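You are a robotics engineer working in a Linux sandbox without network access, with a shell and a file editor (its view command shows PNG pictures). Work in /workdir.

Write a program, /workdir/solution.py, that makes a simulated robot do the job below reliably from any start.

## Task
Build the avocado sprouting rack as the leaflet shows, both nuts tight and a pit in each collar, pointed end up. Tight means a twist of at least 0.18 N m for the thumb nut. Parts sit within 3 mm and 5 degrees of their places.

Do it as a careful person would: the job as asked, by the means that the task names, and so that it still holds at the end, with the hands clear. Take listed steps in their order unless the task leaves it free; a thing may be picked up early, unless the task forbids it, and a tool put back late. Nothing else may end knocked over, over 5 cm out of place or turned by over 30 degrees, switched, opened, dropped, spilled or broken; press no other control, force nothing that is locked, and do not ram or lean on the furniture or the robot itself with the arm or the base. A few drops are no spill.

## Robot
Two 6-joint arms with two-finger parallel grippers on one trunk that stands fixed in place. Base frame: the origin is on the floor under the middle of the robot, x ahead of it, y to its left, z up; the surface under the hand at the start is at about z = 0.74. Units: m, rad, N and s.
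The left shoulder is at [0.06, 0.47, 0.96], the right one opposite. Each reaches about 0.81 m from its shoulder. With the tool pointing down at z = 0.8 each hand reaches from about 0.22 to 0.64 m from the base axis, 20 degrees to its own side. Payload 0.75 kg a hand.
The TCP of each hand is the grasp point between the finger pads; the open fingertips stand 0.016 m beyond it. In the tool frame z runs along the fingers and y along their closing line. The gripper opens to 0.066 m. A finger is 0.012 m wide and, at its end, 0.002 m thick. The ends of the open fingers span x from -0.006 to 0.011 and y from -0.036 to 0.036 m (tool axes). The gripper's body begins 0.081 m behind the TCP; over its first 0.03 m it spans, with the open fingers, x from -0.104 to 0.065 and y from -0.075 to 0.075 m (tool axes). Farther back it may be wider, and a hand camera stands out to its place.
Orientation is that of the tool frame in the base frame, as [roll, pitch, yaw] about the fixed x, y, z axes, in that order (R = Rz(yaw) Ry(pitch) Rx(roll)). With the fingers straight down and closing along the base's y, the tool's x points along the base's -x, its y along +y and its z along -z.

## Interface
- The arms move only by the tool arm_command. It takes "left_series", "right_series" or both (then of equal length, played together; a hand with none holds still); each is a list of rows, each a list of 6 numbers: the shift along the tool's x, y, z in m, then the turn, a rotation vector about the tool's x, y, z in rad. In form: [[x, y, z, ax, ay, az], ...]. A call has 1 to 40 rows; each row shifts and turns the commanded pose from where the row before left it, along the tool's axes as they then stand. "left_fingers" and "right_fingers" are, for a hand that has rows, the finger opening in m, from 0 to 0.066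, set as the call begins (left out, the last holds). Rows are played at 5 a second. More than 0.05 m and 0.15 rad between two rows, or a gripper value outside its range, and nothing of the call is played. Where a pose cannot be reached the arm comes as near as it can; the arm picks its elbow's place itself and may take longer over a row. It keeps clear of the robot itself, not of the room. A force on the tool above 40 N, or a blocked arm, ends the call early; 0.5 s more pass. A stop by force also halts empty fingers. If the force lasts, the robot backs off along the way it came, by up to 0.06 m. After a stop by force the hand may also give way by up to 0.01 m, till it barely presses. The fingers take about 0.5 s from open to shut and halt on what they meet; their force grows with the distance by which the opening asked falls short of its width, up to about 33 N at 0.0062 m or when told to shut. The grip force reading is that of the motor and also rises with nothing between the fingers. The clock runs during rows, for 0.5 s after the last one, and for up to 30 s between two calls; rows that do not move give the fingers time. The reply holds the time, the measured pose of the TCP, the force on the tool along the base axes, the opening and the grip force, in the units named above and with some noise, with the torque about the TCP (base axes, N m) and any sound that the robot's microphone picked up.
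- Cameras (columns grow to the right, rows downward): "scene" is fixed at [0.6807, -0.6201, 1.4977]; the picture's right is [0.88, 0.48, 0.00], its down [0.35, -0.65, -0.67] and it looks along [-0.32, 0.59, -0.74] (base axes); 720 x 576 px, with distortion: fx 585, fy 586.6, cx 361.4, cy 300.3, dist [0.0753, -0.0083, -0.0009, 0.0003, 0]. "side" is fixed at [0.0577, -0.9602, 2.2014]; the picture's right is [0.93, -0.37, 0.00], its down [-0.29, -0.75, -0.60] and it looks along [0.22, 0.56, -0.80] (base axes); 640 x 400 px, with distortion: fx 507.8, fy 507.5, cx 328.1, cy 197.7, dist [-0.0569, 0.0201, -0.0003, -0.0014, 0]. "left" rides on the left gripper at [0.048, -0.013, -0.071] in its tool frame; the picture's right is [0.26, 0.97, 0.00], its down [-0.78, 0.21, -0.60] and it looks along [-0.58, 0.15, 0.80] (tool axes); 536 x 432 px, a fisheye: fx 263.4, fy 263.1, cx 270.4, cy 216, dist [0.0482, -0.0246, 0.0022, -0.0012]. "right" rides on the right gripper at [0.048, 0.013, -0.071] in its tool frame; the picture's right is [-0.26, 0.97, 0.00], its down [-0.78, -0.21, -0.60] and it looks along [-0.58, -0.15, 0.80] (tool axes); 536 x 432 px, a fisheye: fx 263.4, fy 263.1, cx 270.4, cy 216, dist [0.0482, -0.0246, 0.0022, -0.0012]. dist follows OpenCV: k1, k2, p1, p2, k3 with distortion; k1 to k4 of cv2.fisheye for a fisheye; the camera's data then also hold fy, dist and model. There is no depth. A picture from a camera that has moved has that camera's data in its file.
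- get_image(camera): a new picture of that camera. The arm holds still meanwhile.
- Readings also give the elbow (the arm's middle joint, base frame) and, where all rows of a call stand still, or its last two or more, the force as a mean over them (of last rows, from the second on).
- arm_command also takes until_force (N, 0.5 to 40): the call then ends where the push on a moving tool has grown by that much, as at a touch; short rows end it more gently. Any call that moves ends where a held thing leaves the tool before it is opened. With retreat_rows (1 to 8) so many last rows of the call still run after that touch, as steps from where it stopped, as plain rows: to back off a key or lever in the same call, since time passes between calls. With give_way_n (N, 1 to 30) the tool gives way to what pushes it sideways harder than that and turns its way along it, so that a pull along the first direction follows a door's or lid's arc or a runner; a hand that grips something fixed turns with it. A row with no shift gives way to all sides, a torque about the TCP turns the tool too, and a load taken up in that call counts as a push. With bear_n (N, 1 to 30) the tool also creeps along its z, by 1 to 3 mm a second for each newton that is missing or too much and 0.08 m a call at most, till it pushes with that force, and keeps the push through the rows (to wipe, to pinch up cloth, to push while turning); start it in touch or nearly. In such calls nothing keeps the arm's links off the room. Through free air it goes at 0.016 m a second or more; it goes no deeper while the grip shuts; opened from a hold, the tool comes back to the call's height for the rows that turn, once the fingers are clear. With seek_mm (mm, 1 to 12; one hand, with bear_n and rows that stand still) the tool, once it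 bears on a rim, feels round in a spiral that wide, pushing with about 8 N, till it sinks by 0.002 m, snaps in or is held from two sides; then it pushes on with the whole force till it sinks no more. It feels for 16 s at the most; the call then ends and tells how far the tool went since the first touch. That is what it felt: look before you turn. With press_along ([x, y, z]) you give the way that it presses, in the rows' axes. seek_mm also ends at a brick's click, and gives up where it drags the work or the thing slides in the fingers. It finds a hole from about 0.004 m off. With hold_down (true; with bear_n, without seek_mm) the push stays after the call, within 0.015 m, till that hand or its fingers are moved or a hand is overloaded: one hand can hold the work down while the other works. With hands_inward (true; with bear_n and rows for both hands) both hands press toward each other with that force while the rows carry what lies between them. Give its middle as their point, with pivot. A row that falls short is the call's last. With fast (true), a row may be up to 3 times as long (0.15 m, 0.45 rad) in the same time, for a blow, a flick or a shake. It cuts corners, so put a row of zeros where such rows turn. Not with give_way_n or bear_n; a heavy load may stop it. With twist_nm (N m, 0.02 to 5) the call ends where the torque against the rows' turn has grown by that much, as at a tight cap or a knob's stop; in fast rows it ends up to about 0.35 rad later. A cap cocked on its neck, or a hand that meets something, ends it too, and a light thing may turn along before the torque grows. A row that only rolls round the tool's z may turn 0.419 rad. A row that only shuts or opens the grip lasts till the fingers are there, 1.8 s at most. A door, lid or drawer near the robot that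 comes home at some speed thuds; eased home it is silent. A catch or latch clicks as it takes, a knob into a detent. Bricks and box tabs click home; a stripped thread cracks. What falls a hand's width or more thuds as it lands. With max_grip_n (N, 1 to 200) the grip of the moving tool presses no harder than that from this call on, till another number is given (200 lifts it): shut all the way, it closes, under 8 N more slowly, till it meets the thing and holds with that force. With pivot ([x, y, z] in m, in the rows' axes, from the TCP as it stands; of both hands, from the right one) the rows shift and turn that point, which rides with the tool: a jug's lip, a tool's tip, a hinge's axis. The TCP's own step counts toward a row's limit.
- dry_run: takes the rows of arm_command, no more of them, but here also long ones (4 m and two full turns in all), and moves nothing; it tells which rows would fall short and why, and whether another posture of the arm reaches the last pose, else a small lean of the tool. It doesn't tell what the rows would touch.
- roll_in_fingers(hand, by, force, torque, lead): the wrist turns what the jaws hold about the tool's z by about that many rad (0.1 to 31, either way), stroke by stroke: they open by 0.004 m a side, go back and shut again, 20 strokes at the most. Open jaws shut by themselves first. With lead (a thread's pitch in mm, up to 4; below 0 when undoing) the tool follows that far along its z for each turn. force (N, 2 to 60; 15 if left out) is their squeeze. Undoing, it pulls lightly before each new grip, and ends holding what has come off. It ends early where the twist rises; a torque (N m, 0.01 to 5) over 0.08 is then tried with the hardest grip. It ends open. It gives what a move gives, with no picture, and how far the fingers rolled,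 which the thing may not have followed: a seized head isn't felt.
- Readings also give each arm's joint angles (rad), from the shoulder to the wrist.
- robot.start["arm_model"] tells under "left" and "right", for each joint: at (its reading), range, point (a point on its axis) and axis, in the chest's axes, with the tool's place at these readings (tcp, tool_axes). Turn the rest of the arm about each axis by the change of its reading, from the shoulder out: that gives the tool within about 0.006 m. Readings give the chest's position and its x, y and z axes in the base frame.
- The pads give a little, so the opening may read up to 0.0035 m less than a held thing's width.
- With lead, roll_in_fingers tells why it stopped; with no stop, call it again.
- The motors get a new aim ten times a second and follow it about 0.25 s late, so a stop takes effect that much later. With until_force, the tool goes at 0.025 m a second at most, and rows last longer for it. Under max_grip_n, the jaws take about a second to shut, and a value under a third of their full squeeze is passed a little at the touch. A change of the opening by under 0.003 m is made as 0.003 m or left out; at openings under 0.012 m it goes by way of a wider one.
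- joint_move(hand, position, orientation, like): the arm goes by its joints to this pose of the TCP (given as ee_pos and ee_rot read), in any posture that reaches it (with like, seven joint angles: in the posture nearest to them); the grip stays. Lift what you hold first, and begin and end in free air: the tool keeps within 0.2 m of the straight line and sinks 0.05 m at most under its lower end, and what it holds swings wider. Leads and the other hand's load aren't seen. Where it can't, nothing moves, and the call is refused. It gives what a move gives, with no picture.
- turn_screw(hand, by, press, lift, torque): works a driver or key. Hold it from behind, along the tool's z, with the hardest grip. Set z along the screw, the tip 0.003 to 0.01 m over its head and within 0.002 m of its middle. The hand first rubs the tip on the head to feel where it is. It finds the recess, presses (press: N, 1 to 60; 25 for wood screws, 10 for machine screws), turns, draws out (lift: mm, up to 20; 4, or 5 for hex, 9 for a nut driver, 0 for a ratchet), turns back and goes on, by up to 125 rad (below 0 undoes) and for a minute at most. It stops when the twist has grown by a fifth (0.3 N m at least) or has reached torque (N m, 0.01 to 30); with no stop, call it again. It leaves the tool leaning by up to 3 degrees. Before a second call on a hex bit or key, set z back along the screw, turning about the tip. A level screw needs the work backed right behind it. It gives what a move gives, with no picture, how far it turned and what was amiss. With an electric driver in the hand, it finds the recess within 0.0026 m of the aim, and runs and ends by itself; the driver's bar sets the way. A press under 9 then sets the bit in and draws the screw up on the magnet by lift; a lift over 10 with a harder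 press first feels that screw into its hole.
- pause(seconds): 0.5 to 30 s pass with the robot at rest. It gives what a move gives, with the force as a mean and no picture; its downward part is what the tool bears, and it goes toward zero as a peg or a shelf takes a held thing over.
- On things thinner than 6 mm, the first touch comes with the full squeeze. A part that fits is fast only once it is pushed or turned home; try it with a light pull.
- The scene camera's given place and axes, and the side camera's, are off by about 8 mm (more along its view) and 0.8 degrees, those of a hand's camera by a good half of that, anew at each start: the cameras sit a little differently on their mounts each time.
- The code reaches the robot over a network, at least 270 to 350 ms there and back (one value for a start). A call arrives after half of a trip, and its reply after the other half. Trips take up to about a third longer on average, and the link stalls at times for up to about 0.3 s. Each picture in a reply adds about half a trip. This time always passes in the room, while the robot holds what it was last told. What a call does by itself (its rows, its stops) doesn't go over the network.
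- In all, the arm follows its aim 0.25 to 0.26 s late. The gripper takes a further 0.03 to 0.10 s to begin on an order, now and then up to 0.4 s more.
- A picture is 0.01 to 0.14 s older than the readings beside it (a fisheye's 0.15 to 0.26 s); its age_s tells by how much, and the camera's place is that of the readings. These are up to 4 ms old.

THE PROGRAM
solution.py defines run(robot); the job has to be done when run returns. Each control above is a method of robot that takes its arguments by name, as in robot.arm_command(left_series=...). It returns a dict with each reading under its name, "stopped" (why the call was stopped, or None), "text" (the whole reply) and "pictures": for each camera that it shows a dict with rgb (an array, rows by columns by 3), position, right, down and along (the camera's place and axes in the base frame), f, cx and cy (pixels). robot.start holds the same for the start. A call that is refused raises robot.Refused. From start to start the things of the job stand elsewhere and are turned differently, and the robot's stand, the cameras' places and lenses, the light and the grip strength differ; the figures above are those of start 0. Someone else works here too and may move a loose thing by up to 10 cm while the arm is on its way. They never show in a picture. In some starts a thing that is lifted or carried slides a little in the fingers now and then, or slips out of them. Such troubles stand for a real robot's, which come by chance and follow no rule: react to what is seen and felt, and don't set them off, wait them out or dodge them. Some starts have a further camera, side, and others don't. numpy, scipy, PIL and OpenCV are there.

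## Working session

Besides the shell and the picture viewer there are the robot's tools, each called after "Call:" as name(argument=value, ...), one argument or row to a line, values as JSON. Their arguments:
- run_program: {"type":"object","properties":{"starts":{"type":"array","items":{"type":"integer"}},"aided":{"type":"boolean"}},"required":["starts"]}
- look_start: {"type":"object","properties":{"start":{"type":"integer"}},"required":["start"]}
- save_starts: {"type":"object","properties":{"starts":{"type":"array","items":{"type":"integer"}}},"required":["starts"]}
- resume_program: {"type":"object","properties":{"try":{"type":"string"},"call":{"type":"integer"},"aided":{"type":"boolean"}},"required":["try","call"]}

Start 0 reads:
t: 0.0
left_ee_pos: [0.3144, 0.1629, 1.0382]
left_ee_rot: [3.126, -0.014, 3.138]
left_contact_force: [-0.1, 0.1, -0.7]
left_torque: [-0.02, 0.02, 0.0]
left_grip_width: 0.0659
left_grip_force: 0.0
left_joint angles: [0.88, 0.148, 0.0, 1.456, 0.0, 1.559, 0.874]
left_elbow: [0.1259, 0.3909, 1.2479]
right_ee_pos: [0.3222, -0.1445, 1.0313]
right_ee_rot: [-3.126, -0.014, -3.136]
right_contact_force: [-0.3, 0.5, -0.6]
right_torque: [-0.01, 0.04, 0.0]
right_grip_width: 0.0659
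right_grip_force: 0.1
right_joint angles: [0.892, 0.215, 0.0, 1.386, 0.002, 1.562, 0.887]
right_elbow: [0.1371, -0.375, 1.2399]
chest position: [0.0, 0.0001, 0.96]
chest axes: [[1.0, 0.0, 0.0], [0.0, 1.0, 0.0], [0.0, 0.0, 1.0]]
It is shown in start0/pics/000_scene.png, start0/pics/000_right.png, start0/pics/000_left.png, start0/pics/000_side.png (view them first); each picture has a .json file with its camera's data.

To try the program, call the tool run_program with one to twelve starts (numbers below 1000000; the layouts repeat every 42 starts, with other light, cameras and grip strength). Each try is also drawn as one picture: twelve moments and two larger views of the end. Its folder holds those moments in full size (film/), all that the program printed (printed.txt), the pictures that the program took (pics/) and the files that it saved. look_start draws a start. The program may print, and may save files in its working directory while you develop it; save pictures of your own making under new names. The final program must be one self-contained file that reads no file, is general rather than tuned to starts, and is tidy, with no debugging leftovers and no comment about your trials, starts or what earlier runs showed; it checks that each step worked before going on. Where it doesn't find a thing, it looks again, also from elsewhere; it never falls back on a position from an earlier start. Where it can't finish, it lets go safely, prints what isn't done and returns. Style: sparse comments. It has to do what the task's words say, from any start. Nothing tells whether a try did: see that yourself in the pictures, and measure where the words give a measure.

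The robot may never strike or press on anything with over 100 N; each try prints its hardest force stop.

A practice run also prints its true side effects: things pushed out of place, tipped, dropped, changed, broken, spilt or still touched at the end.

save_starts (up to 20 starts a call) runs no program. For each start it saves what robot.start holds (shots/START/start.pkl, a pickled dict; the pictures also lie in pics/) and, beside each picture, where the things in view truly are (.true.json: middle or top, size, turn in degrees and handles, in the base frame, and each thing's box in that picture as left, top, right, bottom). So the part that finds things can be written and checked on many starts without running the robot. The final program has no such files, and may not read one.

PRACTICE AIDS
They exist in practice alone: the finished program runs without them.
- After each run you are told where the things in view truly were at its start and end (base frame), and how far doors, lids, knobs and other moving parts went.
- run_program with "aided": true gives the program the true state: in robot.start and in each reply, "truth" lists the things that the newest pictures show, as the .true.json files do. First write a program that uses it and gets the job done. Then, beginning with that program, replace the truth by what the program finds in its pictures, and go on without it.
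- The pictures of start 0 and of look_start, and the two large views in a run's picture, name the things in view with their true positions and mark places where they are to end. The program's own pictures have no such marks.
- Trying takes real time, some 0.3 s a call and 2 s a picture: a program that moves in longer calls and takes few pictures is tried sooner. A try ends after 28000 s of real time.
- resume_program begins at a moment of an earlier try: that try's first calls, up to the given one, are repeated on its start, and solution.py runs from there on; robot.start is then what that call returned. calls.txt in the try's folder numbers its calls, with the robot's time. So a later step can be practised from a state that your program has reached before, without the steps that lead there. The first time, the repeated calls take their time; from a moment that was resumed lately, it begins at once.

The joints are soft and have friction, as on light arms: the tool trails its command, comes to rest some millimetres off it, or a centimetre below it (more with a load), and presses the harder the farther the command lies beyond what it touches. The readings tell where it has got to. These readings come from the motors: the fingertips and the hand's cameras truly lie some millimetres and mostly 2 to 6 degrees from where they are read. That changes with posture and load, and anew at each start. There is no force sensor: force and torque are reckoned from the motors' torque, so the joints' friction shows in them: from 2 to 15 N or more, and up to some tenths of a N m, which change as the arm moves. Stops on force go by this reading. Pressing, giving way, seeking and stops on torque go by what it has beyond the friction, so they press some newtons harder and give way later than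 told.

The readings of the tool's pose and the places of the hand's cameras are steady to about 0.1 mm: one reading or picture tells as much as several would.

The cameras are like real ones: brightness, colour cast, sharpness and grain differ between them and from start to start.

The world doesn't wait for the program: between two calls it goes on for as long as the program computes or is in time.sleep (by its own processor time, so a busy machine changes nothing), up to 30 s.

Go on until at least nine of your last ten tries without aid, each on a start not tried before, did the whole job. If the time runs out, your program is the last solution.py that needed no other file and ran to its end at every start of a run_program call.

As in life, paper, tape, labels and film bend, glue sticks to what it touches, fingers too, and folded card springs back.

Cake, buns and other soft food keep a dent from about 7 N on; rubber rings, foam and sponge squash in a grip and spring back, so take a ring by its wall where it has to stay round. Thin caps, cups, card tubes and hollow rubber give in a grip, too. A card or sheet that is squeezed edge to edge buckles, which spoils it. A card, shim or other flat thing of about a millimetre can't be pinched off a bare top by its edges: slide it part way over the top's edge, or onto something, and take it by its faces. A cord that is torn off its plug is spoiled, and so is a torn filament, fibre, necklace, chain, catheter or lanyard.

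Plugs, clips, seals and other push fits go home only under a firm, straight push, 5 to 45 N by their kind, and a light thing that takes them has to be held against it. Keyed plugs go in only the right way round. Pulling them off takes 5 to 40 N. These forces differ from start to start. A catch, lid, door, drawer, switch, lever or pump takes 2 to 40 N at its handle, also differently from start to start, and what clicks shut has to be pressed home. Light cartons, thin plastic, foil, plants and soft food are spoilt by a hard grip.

```bash
cd /workdir; ls -laR . | head -50; for f in start0/pics/*.json; do echo $f; cat $f; echo; done; nproc; python3 -V; pip list 2>/dev/null
```

```text
.:
total 16
drwxr-xr-x  4 agent agent 4096 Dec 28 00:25 .
drwxr-xr-x 22 root  root  4096 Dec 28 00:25 ..
drwxr-xr-x  2 agent agent 4096 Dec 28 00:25 pics
drwxr-xr-x  3 agent agent 4096 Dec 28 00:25 start0

./pics:
total 8
drwxr-xr-x 2 agent agent 4096 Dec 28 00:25 .
drwxr-xr-x 4 agent agent 4096 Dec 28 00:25 ..

./start0:
total 12
drwxr-xr-x 3 agent agent 4096 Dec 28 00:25 .
drwxr-xr-x 4 agent agent 4096 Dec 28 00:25 ..
drwxr-xr-x 2 agent agent 4096 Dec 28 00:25 pics

./start0/pics:
total 1636
drwxr-xr-x 2 agent agent   4096 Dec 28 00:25 .
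drwxr-xr-x 3 agent agent   4096 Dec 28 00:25 ..
-rw-r--r-- 1 agent agent    272 Jan  1  1970 000_left.json
-rw-r--r-- 1 agent agent 312027 Jan  1  1970 000_left.png
-rw-r--r-- 1 agent agent    275 Jan  1  1970 000_right.json
-rw-r--r-- 1 agent agent 316783 Jan  1  1970 000_right.png
-rw-r--r-- 1 agent agent    275 Jan  1  1970 000_scene.json
-rw-r--r-- 1 agent agent 626155 Jan  1  1970 000_scene.png
-rw-r--r-- 1 agent agent    278 Jan  1  1970 000_side.json
-rw-r--r-- 1 agent agent 387008 Jan  1  1970 000_side.png
start0/pics/000_left.json
{"position": [0.2666, 0.1487, 1.109], "right": [-0.252, 0.9675, 0.0182], "down": [0.785, 0.1934, 0.5884], "along": [0.5658, 0.1626, -0.8084], "f": 263.4, "cx": 270.4, "cy": 216.0, "fy": 263.1, "dist": [0.0482, -0.0246, 0.0022, -0.0012], "model": "fisheye", "age_s": 0.196}
start0/pics/000_right.json
{"position": [0.2761, -0.131, 1.1024], "right": [0.2512, 0.9677, -0.0204], "down": [0.7852, -0.1914, 0.5889], "along": [0.566, -0.164, -0.8079], "f": 263.4, "cx": 270.4, "cy": 216.0, "fy": 263.1, "dist": [0.0482, -0.0246, 0.0022, -0.0012], "model": "fisheye", "age_s": 0.221}
start0/pics/000_scene.json
{"position": [0.6807, -0.6201, 1.4977], "right": [0.8799, 0.4751, 0.0], "down": [0.3516, -0.6512, -0.6726], "along": [-0.3195, 0.5918, -0.74], "f": 585.0, "cx": 361.4, "cy": 300.3, "fy": 586.6, "dist": [0.0753, -0.0083, -0.0009, 0.0003, 0], "model": "radial", "age_s": 0.024}
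start0/pics/000_side.json
{"position": [0.0577, -0.9602, 2.2014], "right": [0.9301, -0.3673, 0.0], "down": [-0.2948, -0.7464, -0.5967], "along": [0.2192, 0.555, -0.8025], "f": 507.8, "cx": 328.1, "cy": 197.7, "fy": 507.5, "dist": [-0.0569, 0.0201, -0.0003, -0.0014, 0], "model": "radial", "age_s": 0.025}
2
Python 3.13.15
```

View /workdir/start0/pics/000_scene.png

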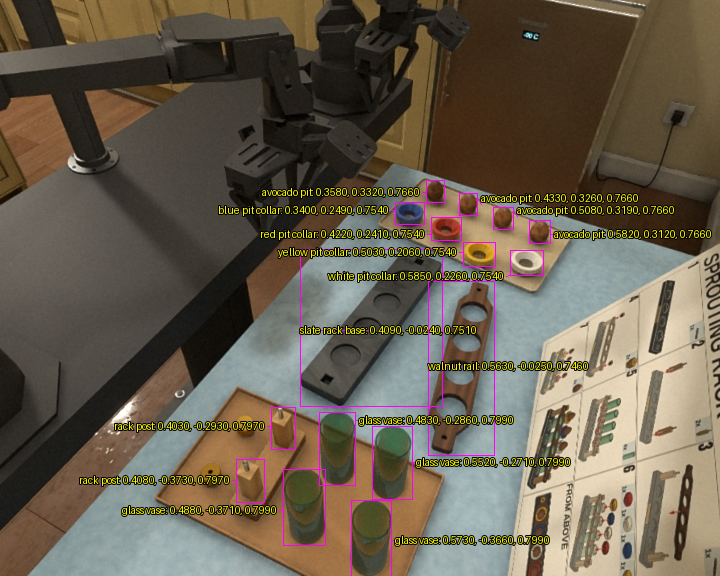

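View /workdir/start0/pics/000_right.png

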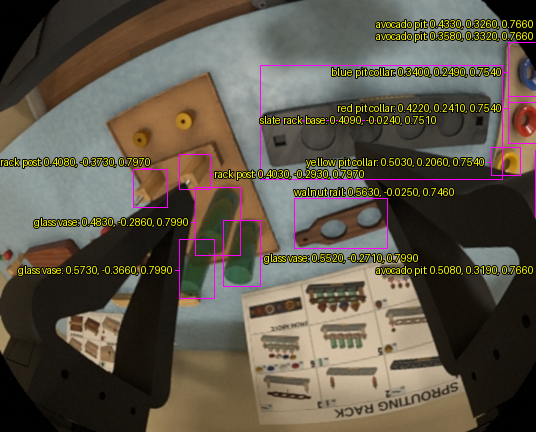

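View /workdir/start0/pics/000_left.png

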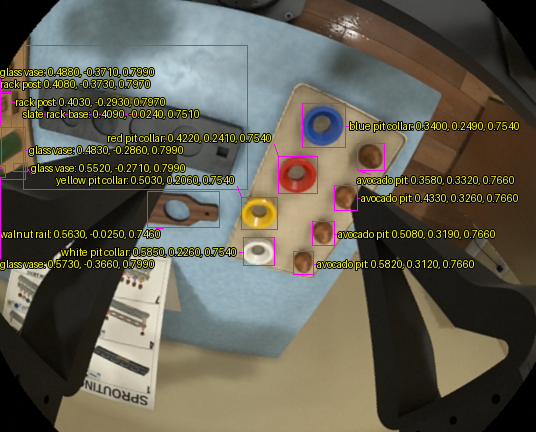

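View /workdir/start0/pics/000_side.png

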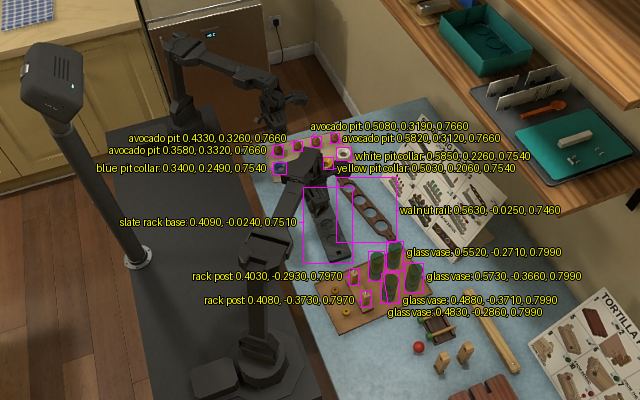

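Call:
save_starts(
  starts=[0,1,2,3,4,5,6,7,8,9,10,11,12,13,14,15,16,17,18,19],
)

```text
shots/0: start.pkl, pics/000_scene.true.json, pics/000_right.true.json, pics/000_left.true.json, pics/000_side.true.json
shots/1: start.pkl, pics/000_scene.true.json, pics/000_right.true.json, pics/000_left.true.json, pics/000_side.true.json
shots/2: start.pkl, pics/000_scene.true.json, pics/000_right.true.json, pics/000_left.true.json, pics/000_side.true.json
shots/3: start.pkl, pics/000_scene.true.json, pics/000_right.true.json, pics/000_left.true.json, pics/000_side.true.json
shots/4: start.pkl, pics/000_scene.true.json, pics/000_right.true.json, pics/000_left.true.json, pics/000_side.true.json
shots/5: start.pkl, pics/000_scene.true.json, pics/000_right.true.json, pics/000_left.true.json, pics/000_side.true.json
shots/6: start.pkl, pics/000_scene.true.json, pics/000_right.true.json, pics/000_left.true.json, pics/000_side.true.json
shots/7: start.pkl, pics/000_scene.true.json, pics/000_right.true.json, pics/000_left.true.json, pics/000_side.true.json
shots/8: start.pkl, pics/000_scene.true.json, pics/000_right.true.json, pics/000_left.true.json, pics/000_side.true.json
shots/9: start.pkl, pics/000_scene.true.json, pics/000_right.true.json, pics/000_left.true.json, pics/000_side.true.json
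shots/10: start.pkl, pics/000_scene.true.json, pics/000_right.true.json, pics/000_left.true.json, pics/000_side.true.json
shots/11: start.pkl, pics/000_scene.true.json, pics/000_right.true.json, pics/000_left.true.json, pics/000_side.true.json
shots/12: start.pkl, pics/000_scene.true.json, pics/000_right.true.json, pics/000_left.true.json, pics/000_side.true.json
shots/13: start.pkl, pics/000_scene.true.json, pics/000_right.true.json, pics/000_left.true.json, pics/000_side.true.json
shots/14: start.pkl, pics/000_scene.true.json, pics/000_right.true.json, pics/000_left.true.json, pics/000_side.true.json
shots/15: start.pkl, pics/000_scene.true.json, pics/000_right.true.json, pics/000_left.true.json, pics/000_side.true.json
shots/16: start.pkl, pics/000_scene.true.json, pics/000_right.true.json, pics/000_left.true.json, pics/000_side.true.json
shots/17: start.pkl, pics/000_scene.true.json, pics/000_right.true.json, pics/000_left.true.json, pics/000_side.true.json
shots/18: start.pkl, pics/000_scene.true.json, pics/000_right.true.json, pics/000_left.true.json, pics/000_side.true.json
shots/19: start.pkl, pics/000_scene.true.json, pics/000_right.true.json, pics/000_left.true.json, pics/000_side.true.json
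```

Call:
look_start(
  start=1,
)

```text
t: 0.0
left_ee_pos: [0.3365, 0.1073, 1.0111]
left_ee_rot: [3.124, -0.014, 3.136]
left_contact_force: [0.5, -0.6, -0.4]
left_torque: [0.05, 0.02, -0.03]
left_grip_width: 0.066
left_grip_force: 0.0
left_joint angles: [0.92, 0.358, 0.0, 1.243, 0.0, 1.564, 0.915]
left_elbow: [0.158, 0.3421, 1.22]
right_ee_pos: [0.4096, -0.2876, 0.9857]
right_ee_rot: [-3.133, -0.017, -3.14]
right_contact_force: [-0.2, -0.3, -0.6]
right_torque: [0.0, -0.05, 0.0]
right_grip_width: 0.066
right_grip_force: 0.1
right_joint angles: [0.48, 0.154, 0.0, 1.625, 0.002, 1.384, 0.476]
right_elbow: [0.1529, -0.422, 1.2469]
chest position: [-0.0001, -0.0002, 0.9599]
chest axes: [[1.0, 0.0, 0.0], [0.0, 1.0, 0.0], [0.0, 0.0, 1.0]]
pictures: runs/002_start1/pics/000_scene.png, runs/002_start1/pics/000_right.png, runs/002_start1/pics/000_left.png, runs/002_start1/pics/000_side.png
```

View /workdir/runs/002_start1/pics/000_scene.png

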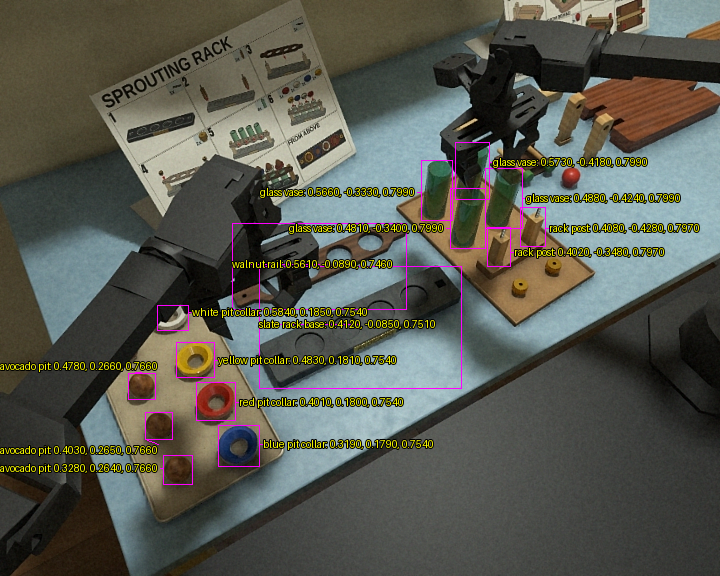

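```bash
cd /workdir; mkdir -p tmp; cat > tmp/mont.py <<'E'
import pickle,numpy as np,cv2,json,sys
for name,rng in (('a',range(0,6)),('b',range(6,12)),('c',range(12,18))):
    ims=[]
    for i in rng:
        s=pickle.load(open(f'shots/{i}/start.pkl','rb'))
        im=s['pictures']['scene']['rgb']
        p=s['pictures']['scene']
        print(i,im.shape,p['position'],p['f'],p['model'],{k:(v['rgb'].shape,v['f'],v['model']) for k,v in s['pictures'].items()})
        im=cv2.resize(im,(640,512))
        cv2.putText(im,str(i),(10,30),0,1,(255,255,0),2)
        ims.append(im)
    m=np.vstack([np.hstack(ims[:3]),np.hstack(ims[3:])])
    cv2.imwrite(f'tmp/m_{name}.png',m[...,::-1])
E
python3 tmp/mont.py
```

```text
0 (576, 720, 3) [ 0.6807 -0.6201  1.4977] 585.0 radial {'scene': ((576, 720, 3), 585.0, 'radial'), 'right': ((432, 536, 3), 263.4, 'fisheye'), 'left': ((432, 536, 3), 263.4, 'fisheye'), 'side': ((400, 640, 3), 507.8, 'radial')}
1 (576, 720, 3) [-0.0517  0.1995  1.5683] 591.9 radial {'scene': ((576, 720, 3), 591.9, 'radial'), 'right': ((432, 536, 3), 263.4, 'fisheye'), 'left': ((432, 536, 3), 263.4, 'fisheye'), 'side': ((400, 640, 3), 482.2, 'radial')}
2 (576, 720, 3) [ 0.1145 -0.3884  1.5932] 593.5 radial {'scene': ((576, 720, 3), 593.5, 'radial'), 'right': ((432, 536, 3), 263.4, 'fisheye'), 'left': ((432, 536, 3), 263.4, 'fisheye'), 'side': ((400, 640, 3), 400.9, 'radial')}
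3 (576, 720, 3) [0.0788 0.5573 1.8508] 788.6 radial {'scene': ((576, 720, 3), 788.6, 'radial'), 'right': ((432, 536, 3), 263.4, 'fisheye'), 'left': ((432, 536, 3), 263.4, 'fisheye'), 'side': ((400, 640, 3), 347.1, 'radial')}
4 (576, 720, 3) [0.8021 0.5532 1.4537] 580.5 radial {'scene': ((576, 720, 3), 580.5, 'radial'), 'right': ((432, 536, 3), 263.4, 'fisheye'), 'left': ((432, 536, 3), 263.4, 'fisheye'), 'side': ((400, 640, 3), 501.3, 'radial')}
5 (576, 720, 3) [ 0.2164 -0.6586  1.3978] 643.2 radial {'scene': ((576, 720, 3), 643.2, 'radial'), 'right': ((432, 536, 3), 263.4, 'fisheye'), 'left': ((432, 536, 3), 263.4, 'fisheye'), 'side': ((400, 640, 3), 507.8, 'radial')}
6 (576, 720, 3) [-0.4152 -1.0245  1.8506] 788.6 radial {'scene': ((576, 720, 3), 788.6, 'radial'), 'right': ((432, 536, 3), 263.4, 'fisheye'), 'left': ((432, 536, 3), 263.4, 'fisheye'), 'side': ((400, 640, 3), 394.6, 'radial')}
7 (576, 720, 3) [ 0.2786 -0.7127  1.9129] 724.8 radial {'scene': ((576, 720, 3), 724.8, 'radial'), 'right': ((432, 536, 3), 263.4, 'fisheye'), 'left': ((432, 536, 3), 263.4, 'fisheye'), 'side': ((400, 640, 3), 401.6, 'radial')}
8 (576, 720, 3) [0.1781 0.6357 1.8078] 788.6 radial {'scene': ((576, 720, 3), 788.6, 'radial'), 'right': ((432, 536, 3), 263.4, 'fisheye'), 'left': ((432, 536, 3), 263.4, 'fisheye'), 'side': ((400, 640, 3), 507.8, 'radial')}
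9 (576, 720, 3) [-0.2359 -0.3606  1.4261] 542.6 radial {'scene': ((576, 720, 3), 542.6, 'radial'), 'right': ((432, 536, 3), 263.4, 'fisheye'), 'left': ((432, 536, 3), 263.4, 'fisheye'), 'side': ((400, 640, 3), 462.4, 'radial')}
10 (576, 720, 3) [0.1268 1.021  1.5534] 788.6 radial {'scene': ((576, 720, 3), 788.6, 'radial'), 'right': ((432, 536, 3), 263.4, 'fisheye'), 'left': ((432, 536, 3), 263.4, 'fisheye'), 'side': ((400, 640, 3), 507.8, 'radial')}
11 (576, 720, 3) [0.4163 0.8656 1.8034] 788.6 radial {'scene': ((576, 720, 3), 788.6, 'radial'), 'right': ((432, 536, 3), 263.4, 'fisheye'), 'left': ((432, 536, 3), 263.4, 'fisheye'), 'side': ((400, 640, 3), 475.8, 'radial')}
12 (576, 720, 3) [-0.1869 -0.7118  1.8132] 788.6 radial {'scene': ((576, 720, 3), 788.6, 'radial'), 'right': ((432, 536, 3), 263.4, 'fisheye'), 'left': ((432, 536, 3), 263.4, 'fisheye'), 'side': ((400, 640, 3), 507.8, 'radial')}
13 (576, 720, 3) [-0.4789 -0.9044  1.9859] 788.6 radial {'scene': ((576, 720, 3), 788.6, 'radial'), 'right': ((432, 536, 3), 263.4, 'fisheye'), 'left': ((432, 536, 3), 263.4, 'fisheye'), 'side': ((400, 640, 3), 404.9, 'radial')}
14 (576, 720, 3) [ 0.486  -0.7243  1.4192] 572.0 radial {'scene': ((576, 720, 3), 572.0, 'radial'), 'right': ((432, 536, 3), 263.4, 'fisheye'), 'left': ((432, 536, 3), 263.4, 'fisheye'), 'side': ((400, 640, 3), 384.6, 'radial')}
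15 (576, 720, 3) [ 0.3373 -0.7773  1.4401] 595.6 radial {'scene': ((576, 720, 3), 595.6, 'radial'), 'right': ((432, 536, 3), 263.4, 'fisheye'), 'left': ((432, 536, 3), 263.4, 'fisheye'), 'side': ((400, 640, 3), 507.8, 'radial')}
16 (576, 720, 3) [ 0.4993 -0.6275  1.6315] 567.5 radial {'scene': ((576, 720, 3), 567.5, 'radial'), 'right': ((432, 536, 3), 263.4, 'fisheye'), 'left': ((432, 536, 3), 263.4, 'fisheye'), 'side': ((400, 640, 3), 507.8, 'radial')}
17 (576, 720, 3) [0.3387 0.8108 1.9144] 788.6 radial {'scene': ((576, 720, 3), 788.6, 'radial'), 'right': ((432, 536, 3), 263.4, 'fisheye'), 'left': ((432, 536, 3), 263.4, 'fisheye'), 'side': ((400, 640, 3), 507.8, 'radial')}
```

View /workdir/tmp/m_a.png

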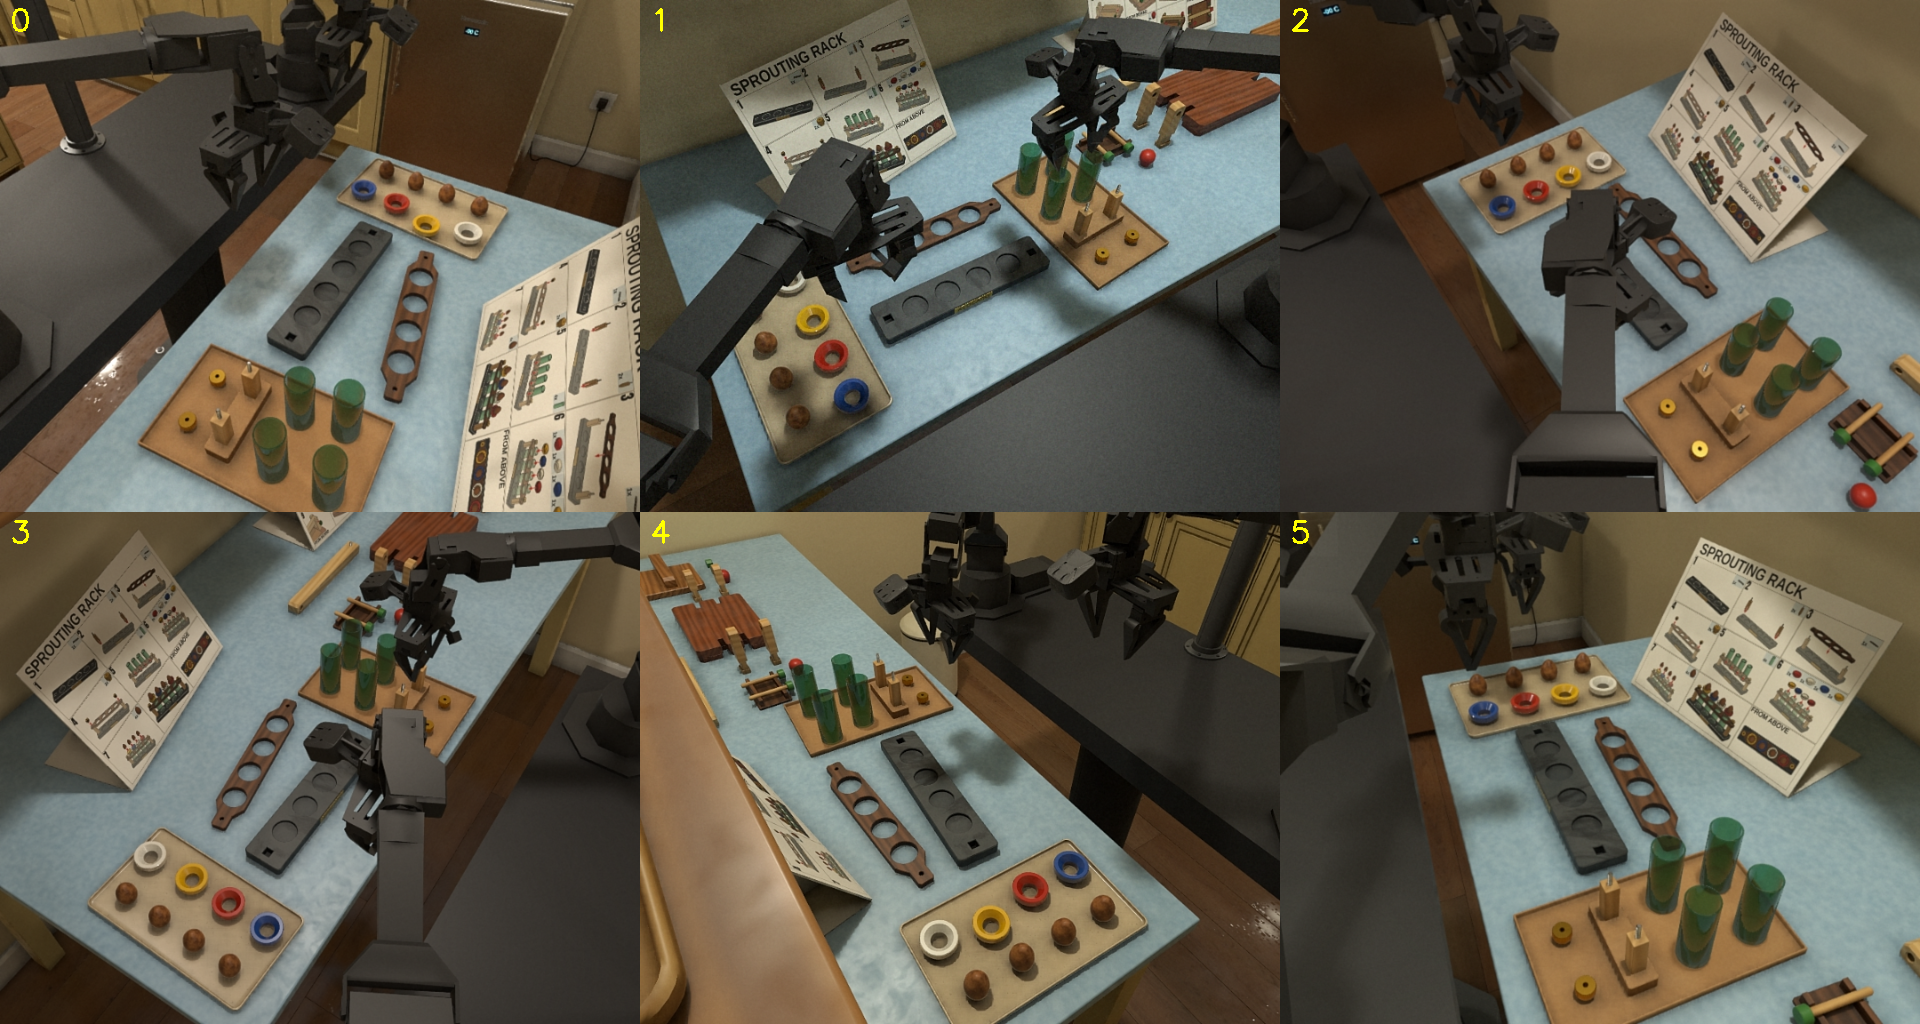

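View /workdir/tmp/m_b.png

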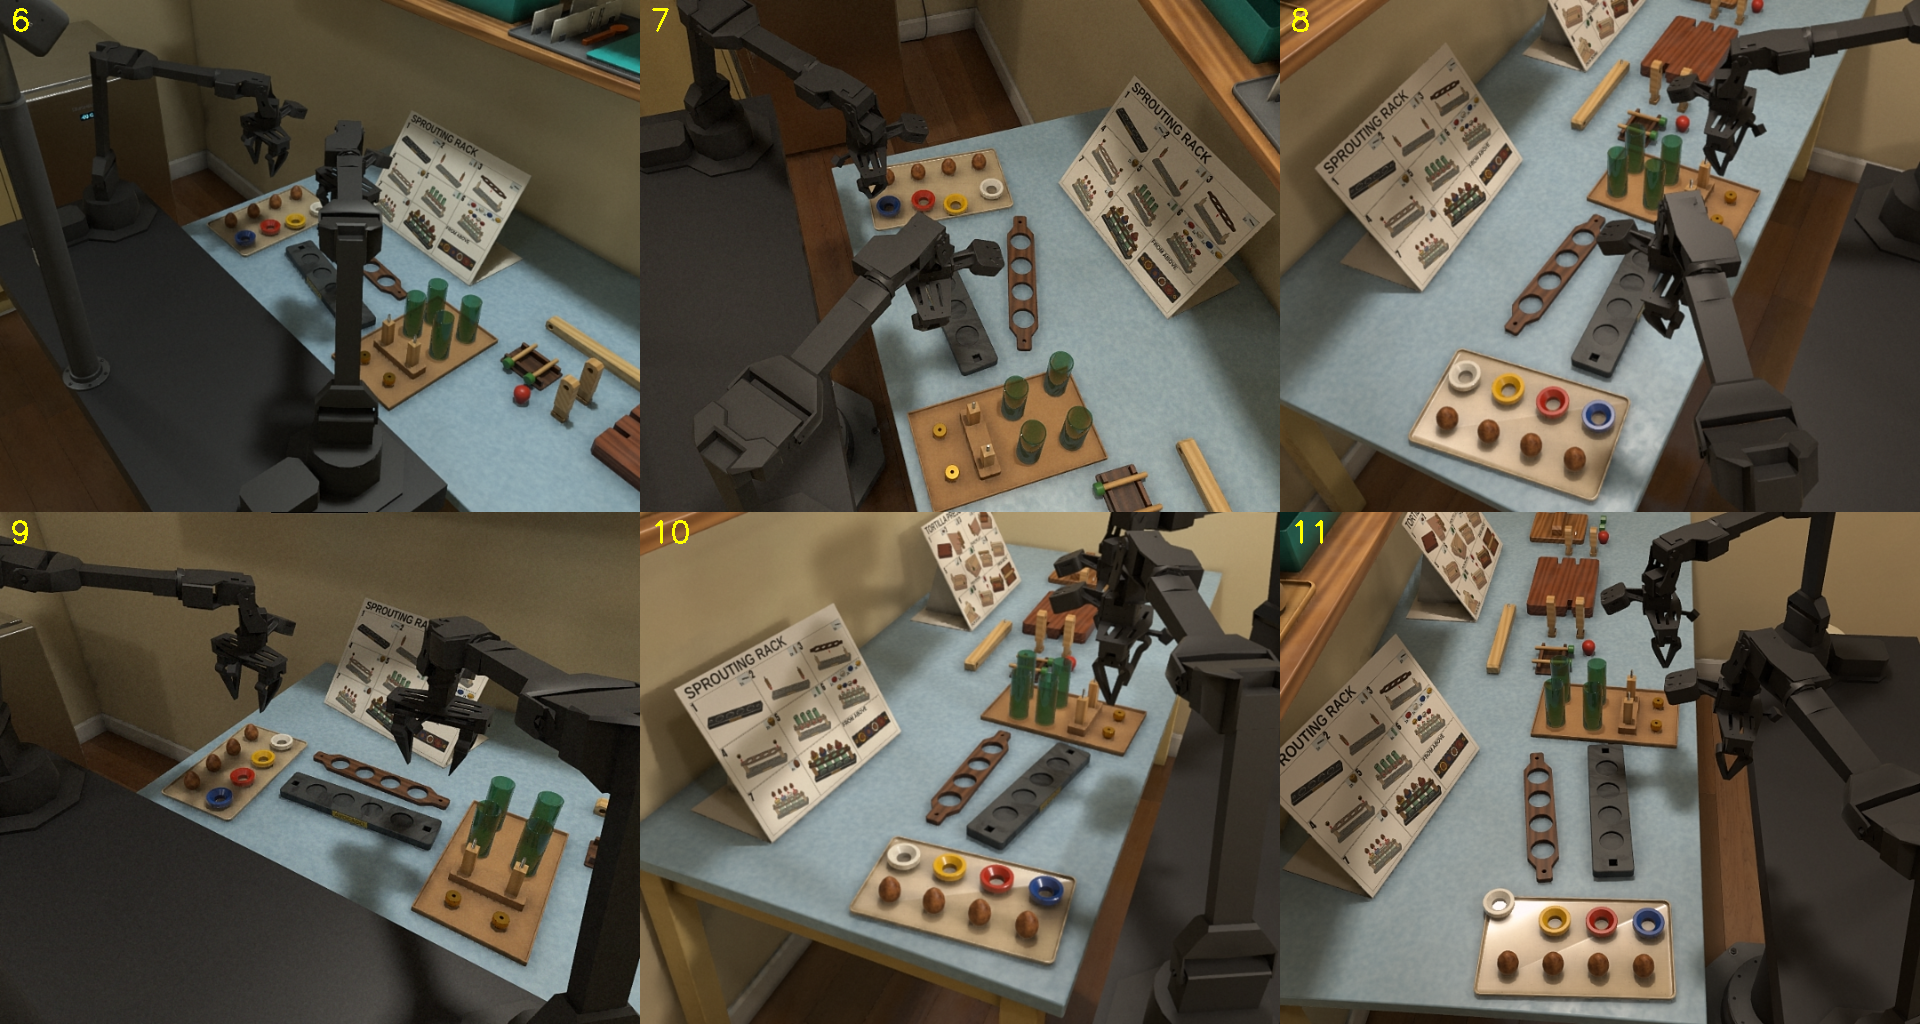

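```bash
cd /workdir; cat > tmp/tab.py <<'E'
import json,glob,pickle
for i in range(20):
    th={}
    for c in ('scene','side','left','right'):
        try: d=json.load(open(f'shots/{i}/pics/000_{c}.true.json'))
        except: continue
        for t in d['things']:
            th[(t['name'],tuple(t['centre']))]=t
    s=pickle.load(open(f'shots/{i}/start.pkl','rb'))
    print('==',i,s['left_ee_pos'],s['right_ee_pos'],s['chest position'], s['arm_model']['left']['point'][1])
    by={}
    for (n,c),t in sorted(th.items()):
        by.setdefault(n,[]).append(f"({c[0]:.3f},{c[1]:.3f},{c[2]:.3f},{t['yaw']:.0f},{t['tilt']})")
    for n,v in by.items(): print('  ',n,' '.join(v))
E
python3 tmp/tab.py; python3 -c "
import cv2,pickle,numpy as np
a=pickle.load(open('shots/5/start.pkl','rb'))['pictures']['scene']['rgb']
src=np.float32([[472,28],[700,125],[568,320],[396,168]])
dst=np.float32([[0,0],[1400,0],[1400,1000],[0,1000]])
H=cv2.getPerspectiveTransform(src,dst)
cv2.imwrite('tmp/leaf.png',cv2.warpPerspective(a,H,(1400,1000),flags=cv2.INTER_CUBIC)[...,::-1])
"
```

```text
== 0 [0.3144, 0.1629, 1.0382] [0.3222, -0.1445, 1.0313] [0.0, 0.0001, 0.96] [0.06, 0.47, 0.0]
   avocado pit (0.358,0.332,0.766,-5,0) (0.433,0.326,0.766,-5,0) (0.508,0.319,0.766,-5,0) (0.582,0.312,0.766,-5,0)
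   blue pit collar (0.340,0.249,0.754,-5,0)
   glass vase (0.483,-0.286,0.799,3,0) (0.488,-0.371,0.799,3,0) (0.552,-0.271,0.799,-86,0) (0.573,-0.366,0.799,3,0)
   rack post (0.403,-0.293,0.797,-87,0) (0.408,-0.373,0.797,-87,0)
   red pit collar (0.422,0.241,0.754,-5,0)
   slate rack base (0.409,-0.024,0.751,-93,0)
   walnut rail (0.563,-0.025,0.746,-79,0)
   white pit collar (0.585,0.226,0.754,-5,0)
   yellow pit collar (0.503,0.206,0.754,115,0)
== 1 [0.3365, 0.1073, 1.0111] [0.4096, -0.2876, 0.9857] [-0.0001, -0.0002, 0.9599] [0.06, 0.47, 0.0]
   avocado pit (0.328,0.264,0.766,1,0) (0.403,0.265,0.766,1,0) (0.478,0.266,0.766,1,0) (0.553,0.267,0.766,1,0)
   blue pit collar (0.319,0.179,0.754,1,0)
   glass vase (0.481,-0.340,0.799,4,0) (0.488,-0.424,0.799,4,0) (0.566,-0.333,0.799,4,0) (0.573,-0.418,0.799,4,0)
   rack post (0.402,-0.348,0.797,-86,0) (0.408,-0.428,0.797,-86,0)
   red pit collar (0.401,0.180,0.754,1,0)
   slate rack base (0.412,-0.085,0.751,-91,0)
   walnut rail (0.561,-0.089,0.746,-90,0)
   white pit collar (0.584,0.185,0.754,64,0)
   yellow pit collar (0.483,0.181,0.754,1,0)
== 2 [0.352, 0.2257, 1.0636] [0.338, -0.0991, 0.9786] [0.0001, -0.0, 0.9601] [0.06, 0.47, 0.0]
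   avocado pit (0.393,0.423,0.766,0,0) (0.468,0.423,0.766,0,0) (0.543,0.422,0.766,0,0) (0.618,0.422,0.766,0,0)
   blue pit collar (0.382,0.338,0.754,0,0)
   glass vase (0.538,-0.285,0.799,-1,0) (0.540,-0.200,0.799,-1,0) (0.618,-0.195,0.799,178,0) (0.623,-0.287,0.799,-1,0)
   rack post (0.458,-0.281,0.797,-91,0) (0.460,-0.201,0.797,-91,0)
   red pit collar (0.464,0.338,0.754,0,0)
   slate rack base (0.478,0.067,0.751,-88,0)
   walnut rail (0.613,0.096,0.746,-91,0)
   white pit collar (0.628,0.337,0.754,0,0)
   yellow pit collar (0.546,0.337,0.754,0,0)
== 3 [0.2723, 0.0994, 1.075] [0.3955, -0.254, 1.0225] [-0.0, -0.0001, 0.9601] [0.06, 0.47, 0.0]
   avocado pit (0.428,0.272,0.766,-2,0) (0.503,0.270,0.766,-2,0) (0.578,0.267,0.766,-2,0) (0.653,0.265,0.766,-2,0)
   blue pit collar (0.414,0.188,0.754,-2,0)
   glass vase (0.539,-0.345,0.799,1,0) (0.540,-0.430,0.799,1,0) (0.624,-0.344,0.799,1,0) (0.625,-0.429,0.799,1,0)
   rack post (0.459,-0.349,0.797,-89,0) (0.460,-0.429,0.797,-89,0)
   red pit collar (0.496,0.185,0.754,-2,0)
   slate rack base (0.494,-0.083,0.751,-91,0)
   walnut rail (0.641,-0.097,0.746,-80,0)
   white pit collar (0.669,0.186,0.754,-55,0)
   yellow pit collar (0.578,0.182,0.754,-2,0)
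== 4 [0.2641, 0.1204, 1.0684] [0.3916, -0.1397, 0.9743] [-0.0002, 0.0001, 0.9601] [0.06, 0.47, 0.0]
   avocado pit (0.400,0.329,0.766,-2,0) (0.475,0.326,0.766,-2,0) (0.550,0.324,0.766,-2,0) (0.625,0.321,0.766,-2,0)
   blue pit collar (0.387,0.245,0.754,-2,0)
   glass vase (0.493,-0.381,0.799,-4,0) (0.499,-0.296,0.799,-4,0) (0.578,-0.387,0.799,-4,0) (0.578,-0.282,0.799,61,0)
   rack post (0.414,-0.373,0.797,-94,0) (0.419,-0.294,0.797,-94,0)
   red pit collar (0.469,0.242,0.754,-2,0)
   slate rack base (0.482,-0.028,0.751,-95,0)
   walnut rail (0.603,-0.033,0.746,-87,0)
   white pit collar (0.632,0.235,0.754,-2,0)
   yellow pit collar (0.555,0.257,0.754,170,0)
== 5 [0.4073, 0.258, 0.978] [0.2805, -0.0662, 1.0823] [-0.0, -0.0, 0.9599] [0.06, 0.47, 0.0]
   avocado pit (0.325,0.354,0.766,3,0) (0.400,0.357,0.766,3,0) (0.475,0.361,0.766,3,0) (0.549,0.365,0.766,3,0)
   blue pit collar (0.319,0.268,0.754,3,0)
   glass vase (0.460,-0.233,0.799,3,0) (0.464,-0.318,0.799,3,0) (0.545,-0.229,0.799,3,0) (0.549,-0.314,0.799,3,0)
   rack post (0.381,-0.240,0.797,-87,0) (0.384,-0.320,0.797,-87,0)
   red pit collar (0.400,0.272,0.754,3,0)
   slate rack base (0.402,0.019,0.751,-88,0)
   walnut rail (0.522,0.017,0.746,-91,0)
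   white pit collar (0.564,0.281,0.754,3,0)
   yellow pit collar (0.482,0.277,0.754,3,0)
== 6 [0.3586, 0.2143, 1.0085] [0.3348, -0.1101, 1.0334] [0.0, 0.0001, 0.9602] [0.06, 0.47, 0.0]
   avocado pit (0.343,0.376,0.766,2,0) (0.418,0.378,0.766,2,0) (0.493,0.380,0.766,2,0) (0.568,0.382,0.766,2,0)
   blue pit collar (0.335,0.291,0.754,2,0)
   glass vase (0.453,-0.318,0.799,0,0) (0.453,-0.233,0.799,0,0) (0.521,-0.232,0.799,-154,0) (0.538,-0.318,0.799,0,0)
   rack post (0.373,-0.316,0.797,-90,0) (0.373,-0.236,0.797,-90,0)
   red pit collar (0.417,0.293,0.754,2,0)
   slate rack base (0.400,0.014,0.751,-100,0)
   walnut rail (0.533,0.036,0.746,-95,0)
   white pit collar (0.579,0.283,0.754,-15,0)
   yellow pit collar (0.489,0.275,0.754,-84,0)
== 7 [0.3342, 0.1153, 0.9948] [0.3631, -0.207, 1.0455] [0.0001, -0.0001, 0.96] [0.06, 0.47, 0.0]
   avocado pit (0.397,0.326,0.766,-4,0) (0.472,0.320,0.766,-4,0) (0.547,0.315,0.766,-4,0) (0.622,0.309,0.766,-4,0)
   blue pit collar (0.381,0.242,0.754,-4,0)
   glass vase (0.496,-0.388,0.799,0,0) (0.496,-0.303,0.799,0,0) (0.581,-0.387,0.799,0,0) (0.591,-0.281,0.799,17,0)
   rack post (0.416,-0.386,0.797,-90,0) (0.416,-0.306,0.797,-90,0)
   red pit collar (0.463,0.236,0.754,-4,0)
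   slate rack base (0.449,-0.036,0.751,-85,0)
   walnut rail (0.613,-0.029,0.746,-108,0)
   white pit collar (0.626,0.224,0.754,-4,0)
   yellow pit collar (0.531,0.203,0.754,174,0)
== 8 [0.3503, 0.0414, 1.0036] [0.4025, -0.3249, 0.9866] [0.0001, 0.0001, 0.9603] [0.06, 0.47, 0.0]
   avocado pit (0.440,0.208,0.766,7,0) (0.515,0.217,0.766,7,0) (0.589,0.225,0.766,7,0) (0.664,0.234,0.766,7,0)
   blue pit collar (0.440,0.122,0.754,7,0)
   glass vase (0.558,-0.479,0.799,-2,0) (0.560,-0.394,0.799,-2,0) (0.642,-0.481,0.799,-2,0) (0.645,-0.396,0.799,-2,0)
   rack post (0.478,-0.474,0.797,-92,0) (0.480,-0.394,0.797,-92,0)
   red pit collar (0.521,0.132,0.754,7,0)
   slate rack base (0.504,-0.128,0.751,-87,0)
   walnut rail (0.655,-0.138,0.746,-94,0)
   white pit collar (0.684,0.151,0.754,7,0)
   yellow pit collar (0.603,0.141,0.754,7,0)
== 9 [0.3791, 0.1742, 0.9857] [0.371, -0.1902, 0.9895] [0.0001, -0.0001, 0.96] [0.06, 0.47, 0.0]
   avocado pit (0.320,0.316,0.766,3,0) (0.395,0.320,0.766,3,0) (0.470,0.324,0.766,3,0) (0.545,0.328,0.766,3,0)
   blue pit collar (0.315,0.230,0.754,3,0)
   glass vase (0.475,-0.369,0.799,0,0) (0.475,-0.284,0.799,0,0) (0.560,-0.369,0.799,0,0) (0.560,-0.284,0.799,0,0)
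   rack post (0.395,-0.367,0.797,-90,0) (0.395,-0.287,0.797,-90,0)
   red pit collar (0.396,0.235,0.754,3,0)
   slate rack base (0.450,-0.033,0.751,-86,0)
   walnut rail (0.570,-0.020,0.746,-90,0)
   white pit collar (0.560,0.244,0.754,3,0)
   yellow pit collar (0.478,0.239,0.754,3,0)
== 10 [0.2735, 0.0942, 1.069] [0.3248, -0.1377, 1.0397] [0.0, 0.0, 0.9599] [0.06, 0.47, 0.0]
   avocado pit (0.314,0.315,0.766,5,0) (0.389,0.321,0.766,5,0) (0.464,0.327,0.766,5,0) (0.539,0.333,0.766,5,0)
   blue pit collar (0.311,0.230,0.754,5,0)
   glass vase (0.470,-0.374,0.799,-4,0) (0.475,-0.289,0.799,-4,0) (0.537,-0.290,0.799,85,0) (0.555,-0.379,0.799,-4,0)
   rack post (0.390,-0.366,0.797,-94,0) (0.395,-0.287,0.797,-94,0)
   red pit collar (0.393,0.236,0.754,5,0)
   slate rack base (0.415,-0.021,0.751,-102,0)
   walnut rail (0.548,-0.035,0.746,-93,0)
   white pit collar (0.556,0.249,0.754,5,0)
   yellow pit collar (0.474,0.243,0.754,5,0)
== 11 [0.2722, 0.0988, 1.0691] [0.3743, -0.2376, 1.0236] [-0.0, 0.0001, 0.9601] [0.06, 0.47, 0.0]
   avocado pit (0.380,0.281,0.766,3,0) (0.454,0.285,0.766,3,0) (0.529,0.289,0.766,3,0) (0.604,0.292,0.766,3,0)
   blue pit collar (0.373,0.196,0.754,3,0)
   glass vase (0.511,-0.415,0.799,-2,0) (0.514,-0.330,0.799,-2,0) (0.596,-0.418,0.799,-2,0) (0.599,-0.333,0.799,-2,0)
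   rack post (0.431,-0.409,0.797,-92,0) (0.434,-0.329,0.797,-92,0)
   red pit collar (0.455,0.200,0.754,3,0)
   slate rack base (0.460,-0.079,0.751,-83,0)
   walnut rail (0.598,-0.054,0.746,-80,0)
   white pit collar (0.641,0.175,0.754,60,0)
   yellow pit collar (0.537,0.204,0.754,3,0)
== 12 [0.2822, 0.0637, 1.0485] [0.4396, -0.4038, 1.0509] [0.0, -0.0001, 0.9602] [0.06, 0.47, 0.0]
   avocado pit (0.373,0.213,0.766,4,0) (0.448,0.218,0.766,4,0) (0.523,0.223,0.766,4,0) (0.597,0.228,0.766,4,0)
   blue pit collar (0.368,0.128,0.754,4,0)
   glass vase (0.494,-0.482,0.799,-2,0) (0.497,-0.397,0.799,-2,0) (0.564,-0.372,0.799,-71,0) (0.579,-0.485,0.799,-2,0)
   rack post (0.414,-0.476,0.797,-92,0) (0.417,-0.396,0.797,-92,0)
   red pit collar (0.450,0.133,0.754,4,0)
   slate rack base (0.458,-0.134,0.751,-97,0)
   walnut rail (0.596,-0.133,0.746,-92,0)
   white pit collar (0.613,0.144,0.754,4,0)
   yellow pit collar (0.541,0.128,0.754,-178,0)
== 13 [0.3275, 0.1346, 1.0406] [0.3839, -0.1627, 0.9806] [0.0, 0.0, 0.9601] [0.06, 0.47, 0.0]
   avocado pit (0.324,0.316,0.766,3,0) (0.398,0.320,0.766,3,0) (0.473,0.323,0.766,3,0) (0.548,0.326,0.766,3,0)
   blue pit collar (0.317,0.231,0.754,3,0)
   glass vase (0.466,-0.296,0.799,2,0) (0.469,-0.381,0.799,2,0) (0.551,-0.293,0.799,2,0) (0.554,-0.378,0.799,2,0)
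   rack post (0.386,-0.301,0.797,-88,0) (0.389,-0.381,0.797,-88,0)
   red pit collar (0.399,0.235,0.754,3,0)
   slate rack base (0.397,-0.017,0.751,-89,0)
   walnut rail (0.548,-0.021,0.746,-93,0)
   white pit collar (0.563,0.242,0.754,3,0)
   yellow pit collar (0.481,0.238,0.754,3,0)
== 14 [0.2784, 0.0804, 1.0821] [0.357, -0.2164, 1.0038] [-0.0002, 0.0001, 0.96] [0.06, 0.47, 0.0]
   avocado pit (0.375,0.309,0.766,-1,0) (0.450,0.307,0.766,-1,0) (0.525,0.305,0.766,-1,0) (0.600,0.303,0.766,-1,0)
   blue pit collar (0.363,0.225,0.754,-1,0)
   glass vase (0.526,-0.295,0.799,4,0) (0.532,-0.380,0.799,4,0) (0.611,-0.289,0.799,4,0) (0.617,-0.374,0.799,4,0)
   rack post (0.447,-0.302,0.797,-86,0) (0.452,-0.382,0.797,-86,0)
   red pit collar (0.445,0.222,0.754,-1,0)
   slate rack base (0.503,-0.030,0.751,-88,0)
   walnut rail (0.604,-0.046,0.746,-87,0)
   white pit collar (0.609,0.218,0.754,-1,0)
   yellow pit collar (0.527,0.220,0.754,-1,0)
== 15 [0.3435, 0.0838, 1.0379] [0.3494, -0.23, 1.0661] [-0.0, -0.0, 0.9602] [0.06, 0.47, 0.0]
   avocado pit (0.421,0.280,0.766,0,0) (0.496,0.280,0.766,0,0) (0.571,0.279,0.766,0,0) (0.646,0.279,0.766,0,0)
   blue pit collar (0.411,0.195,0.754,0,0)
   glass vase (0.574,-0.428,0.799,-1,0) (0.575,-0.343,0.799,-1,0) (0.659,-0.430,0.799,-1,0) (0.660,-0.345,0.799,-1,0)
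   rack post (0.494,-0.424,0.797,-91,0) (0.495,-0.344,0.797,-91,0)
   red pit collar (0.493,0.195,0.754,0,0)
   slate rack base (0.552,-0.088,0.751,-86,0)
   walnut rail (0.649,-0.090,0.746,-90,0)
   white pit collar (0.657,0.194,0.754,0,0)
   yellow pit collar (0.575,0.194,0.754,0,0)
== 16 [0.284, 0.0554, 1.0642] [0.3993, -0.2417, 1.0336] [-0.0, -0.0002, 0.96] [0.06, 0.47, 0.0]
   avocado pit (0.388,0.276,0.766,1,0) (0.463,0.278,0.766,1,0) (0.538,0.279,0.766,1,0) (0.613,0.281,0.766,1,0)
   blue pit collar (0.380,0.191,0.754,1,0)
   glass vase (0.503,-0.325,0.799,0,0) (0.504,-0.410,0.799,0,0) (0.588,-0.324,0.799,0,0) (0.589,-0.409,0.799,0,0)
   rack post (0.423,-0.328,0.797,-90,0) (0.424,-0.408,0.797,-90,0)
   red pit collar (0.462,0.193,0.754,1,0)
   slate rack base (0.487,-0.072,0.751,-86,0)
   walnut rail (0.607,-0.076,0.746,-96,0)
   white pit collar (0.626,0.196,0.754,1,0)
   yellow pit collar (0.544,0.194,0.754,1,0)
== 17 [0.3558, 0.219, 0.9778] [0.2815, -0.0628, 1.0407] [0.0, 0.0, 0.9599] [0.06, 0.47, 0.0]
   avocado pit (0.378,0.376,0.766,-1,0) (0.453,0.375,0.766,-1,0) (0.528,0.373,0.766,-1,0) (0.603,0.372,0.766,-1,0)
   blue pit collar (0.366,0.291,0.754,-1,0)
   glass vase (0.511,-0.220,0.799,1,0) (0.512,-0.305,0.799,1,0) (0.597,-0.303,0.799,1,0) (0.615,-0.225,0.799,-86,0)
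   rack post (0.431,-0.224,0.797,-89,0) (0.432,-0.304,0.797,-89,0)
   red pit collar (0.448,0.290,0.754,-1,0)
   slate rack base (0.460,0.030,0.751,-82,0)
   walnut rail (0.603,0.034,0.746,-85,0)
   white pit collar (0.612,0.287,0.754,-1,0)
   yellow pit collar (0.530,0.288,0.754,-1,0)
== 18 [0.3498, 0.2301, 1.0445] [0.2758, -0.0841, 1.0706] [-0.0001, 0.0001, 0.9599] [0.06, 0.47, 0.0]
   avocado pit (0.347,0.361,0.766,0,0) (0.422,0.362,0.766,0,0) (0.497,0.363,0.766,0,0) (0.572,0.363,0.766,0,0)
   blue pit collar (0.337,0.276,0.754,0,0)
   glass vase (0.472,-0.229,0.799,4,0) (0.479,-0.314,0.799,4,0) (0.557,-0.223,0.799,4,0) (0.563,-0.308,0.799,4,0)
   rack post (0.393,-0.238,0.797,-86,0) (0.399,-0.318,0.797,-86,0)
   red pit collar (0.419,0.277,0.754,0,0)
   slate rack base (0.386,0.029,0.751,-90,0)
   walnut rail (0.551,0.022,0.746,-90,0)
   white pit collar (0.583,0.278,0.754,0,0)
   yellow pit collar (0.501,0.278,0.754,0,0)
== 19 [0.3445, 0.0772, 1.0236] [0.3594, -0.2132, 1.0545] [-0.0001, -0.0001, 0.9601] [0.06, 0.47, 0.0]
   avocado pit (0.434,0.244,0.766,-4,0) (0.508,0.238,0.766,-4,0) (0.583,0.233,0.766,-4,0) (0.658,0.227,0.766,-4,0)
   blue pit collar (0.417,0.160,0.754,-4,0)
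   glass vase (0.547,-0.389,0.799,2,0) (0.550,-0.474,0.799,2,0) (0.635,-0.470,0.799,2,0) (0.651,-0.358,0.799,55,0)
   rack post (0.467,-0.394,0.797,-88,0) (0.470,-0.474,0.797,-88,0)
   red pit collar (0.499,0.154,0.754,-4,0)
   slate rack base (0.502,-0.113,0.751,-92,0)
   walnut rail (0.642,-0.111,0.746,-98,0)
   white pit collar (0.662,0.142,0.754,-4,0)
   yellow pit collar (0.580,0.148,0.754,-4,0)
```

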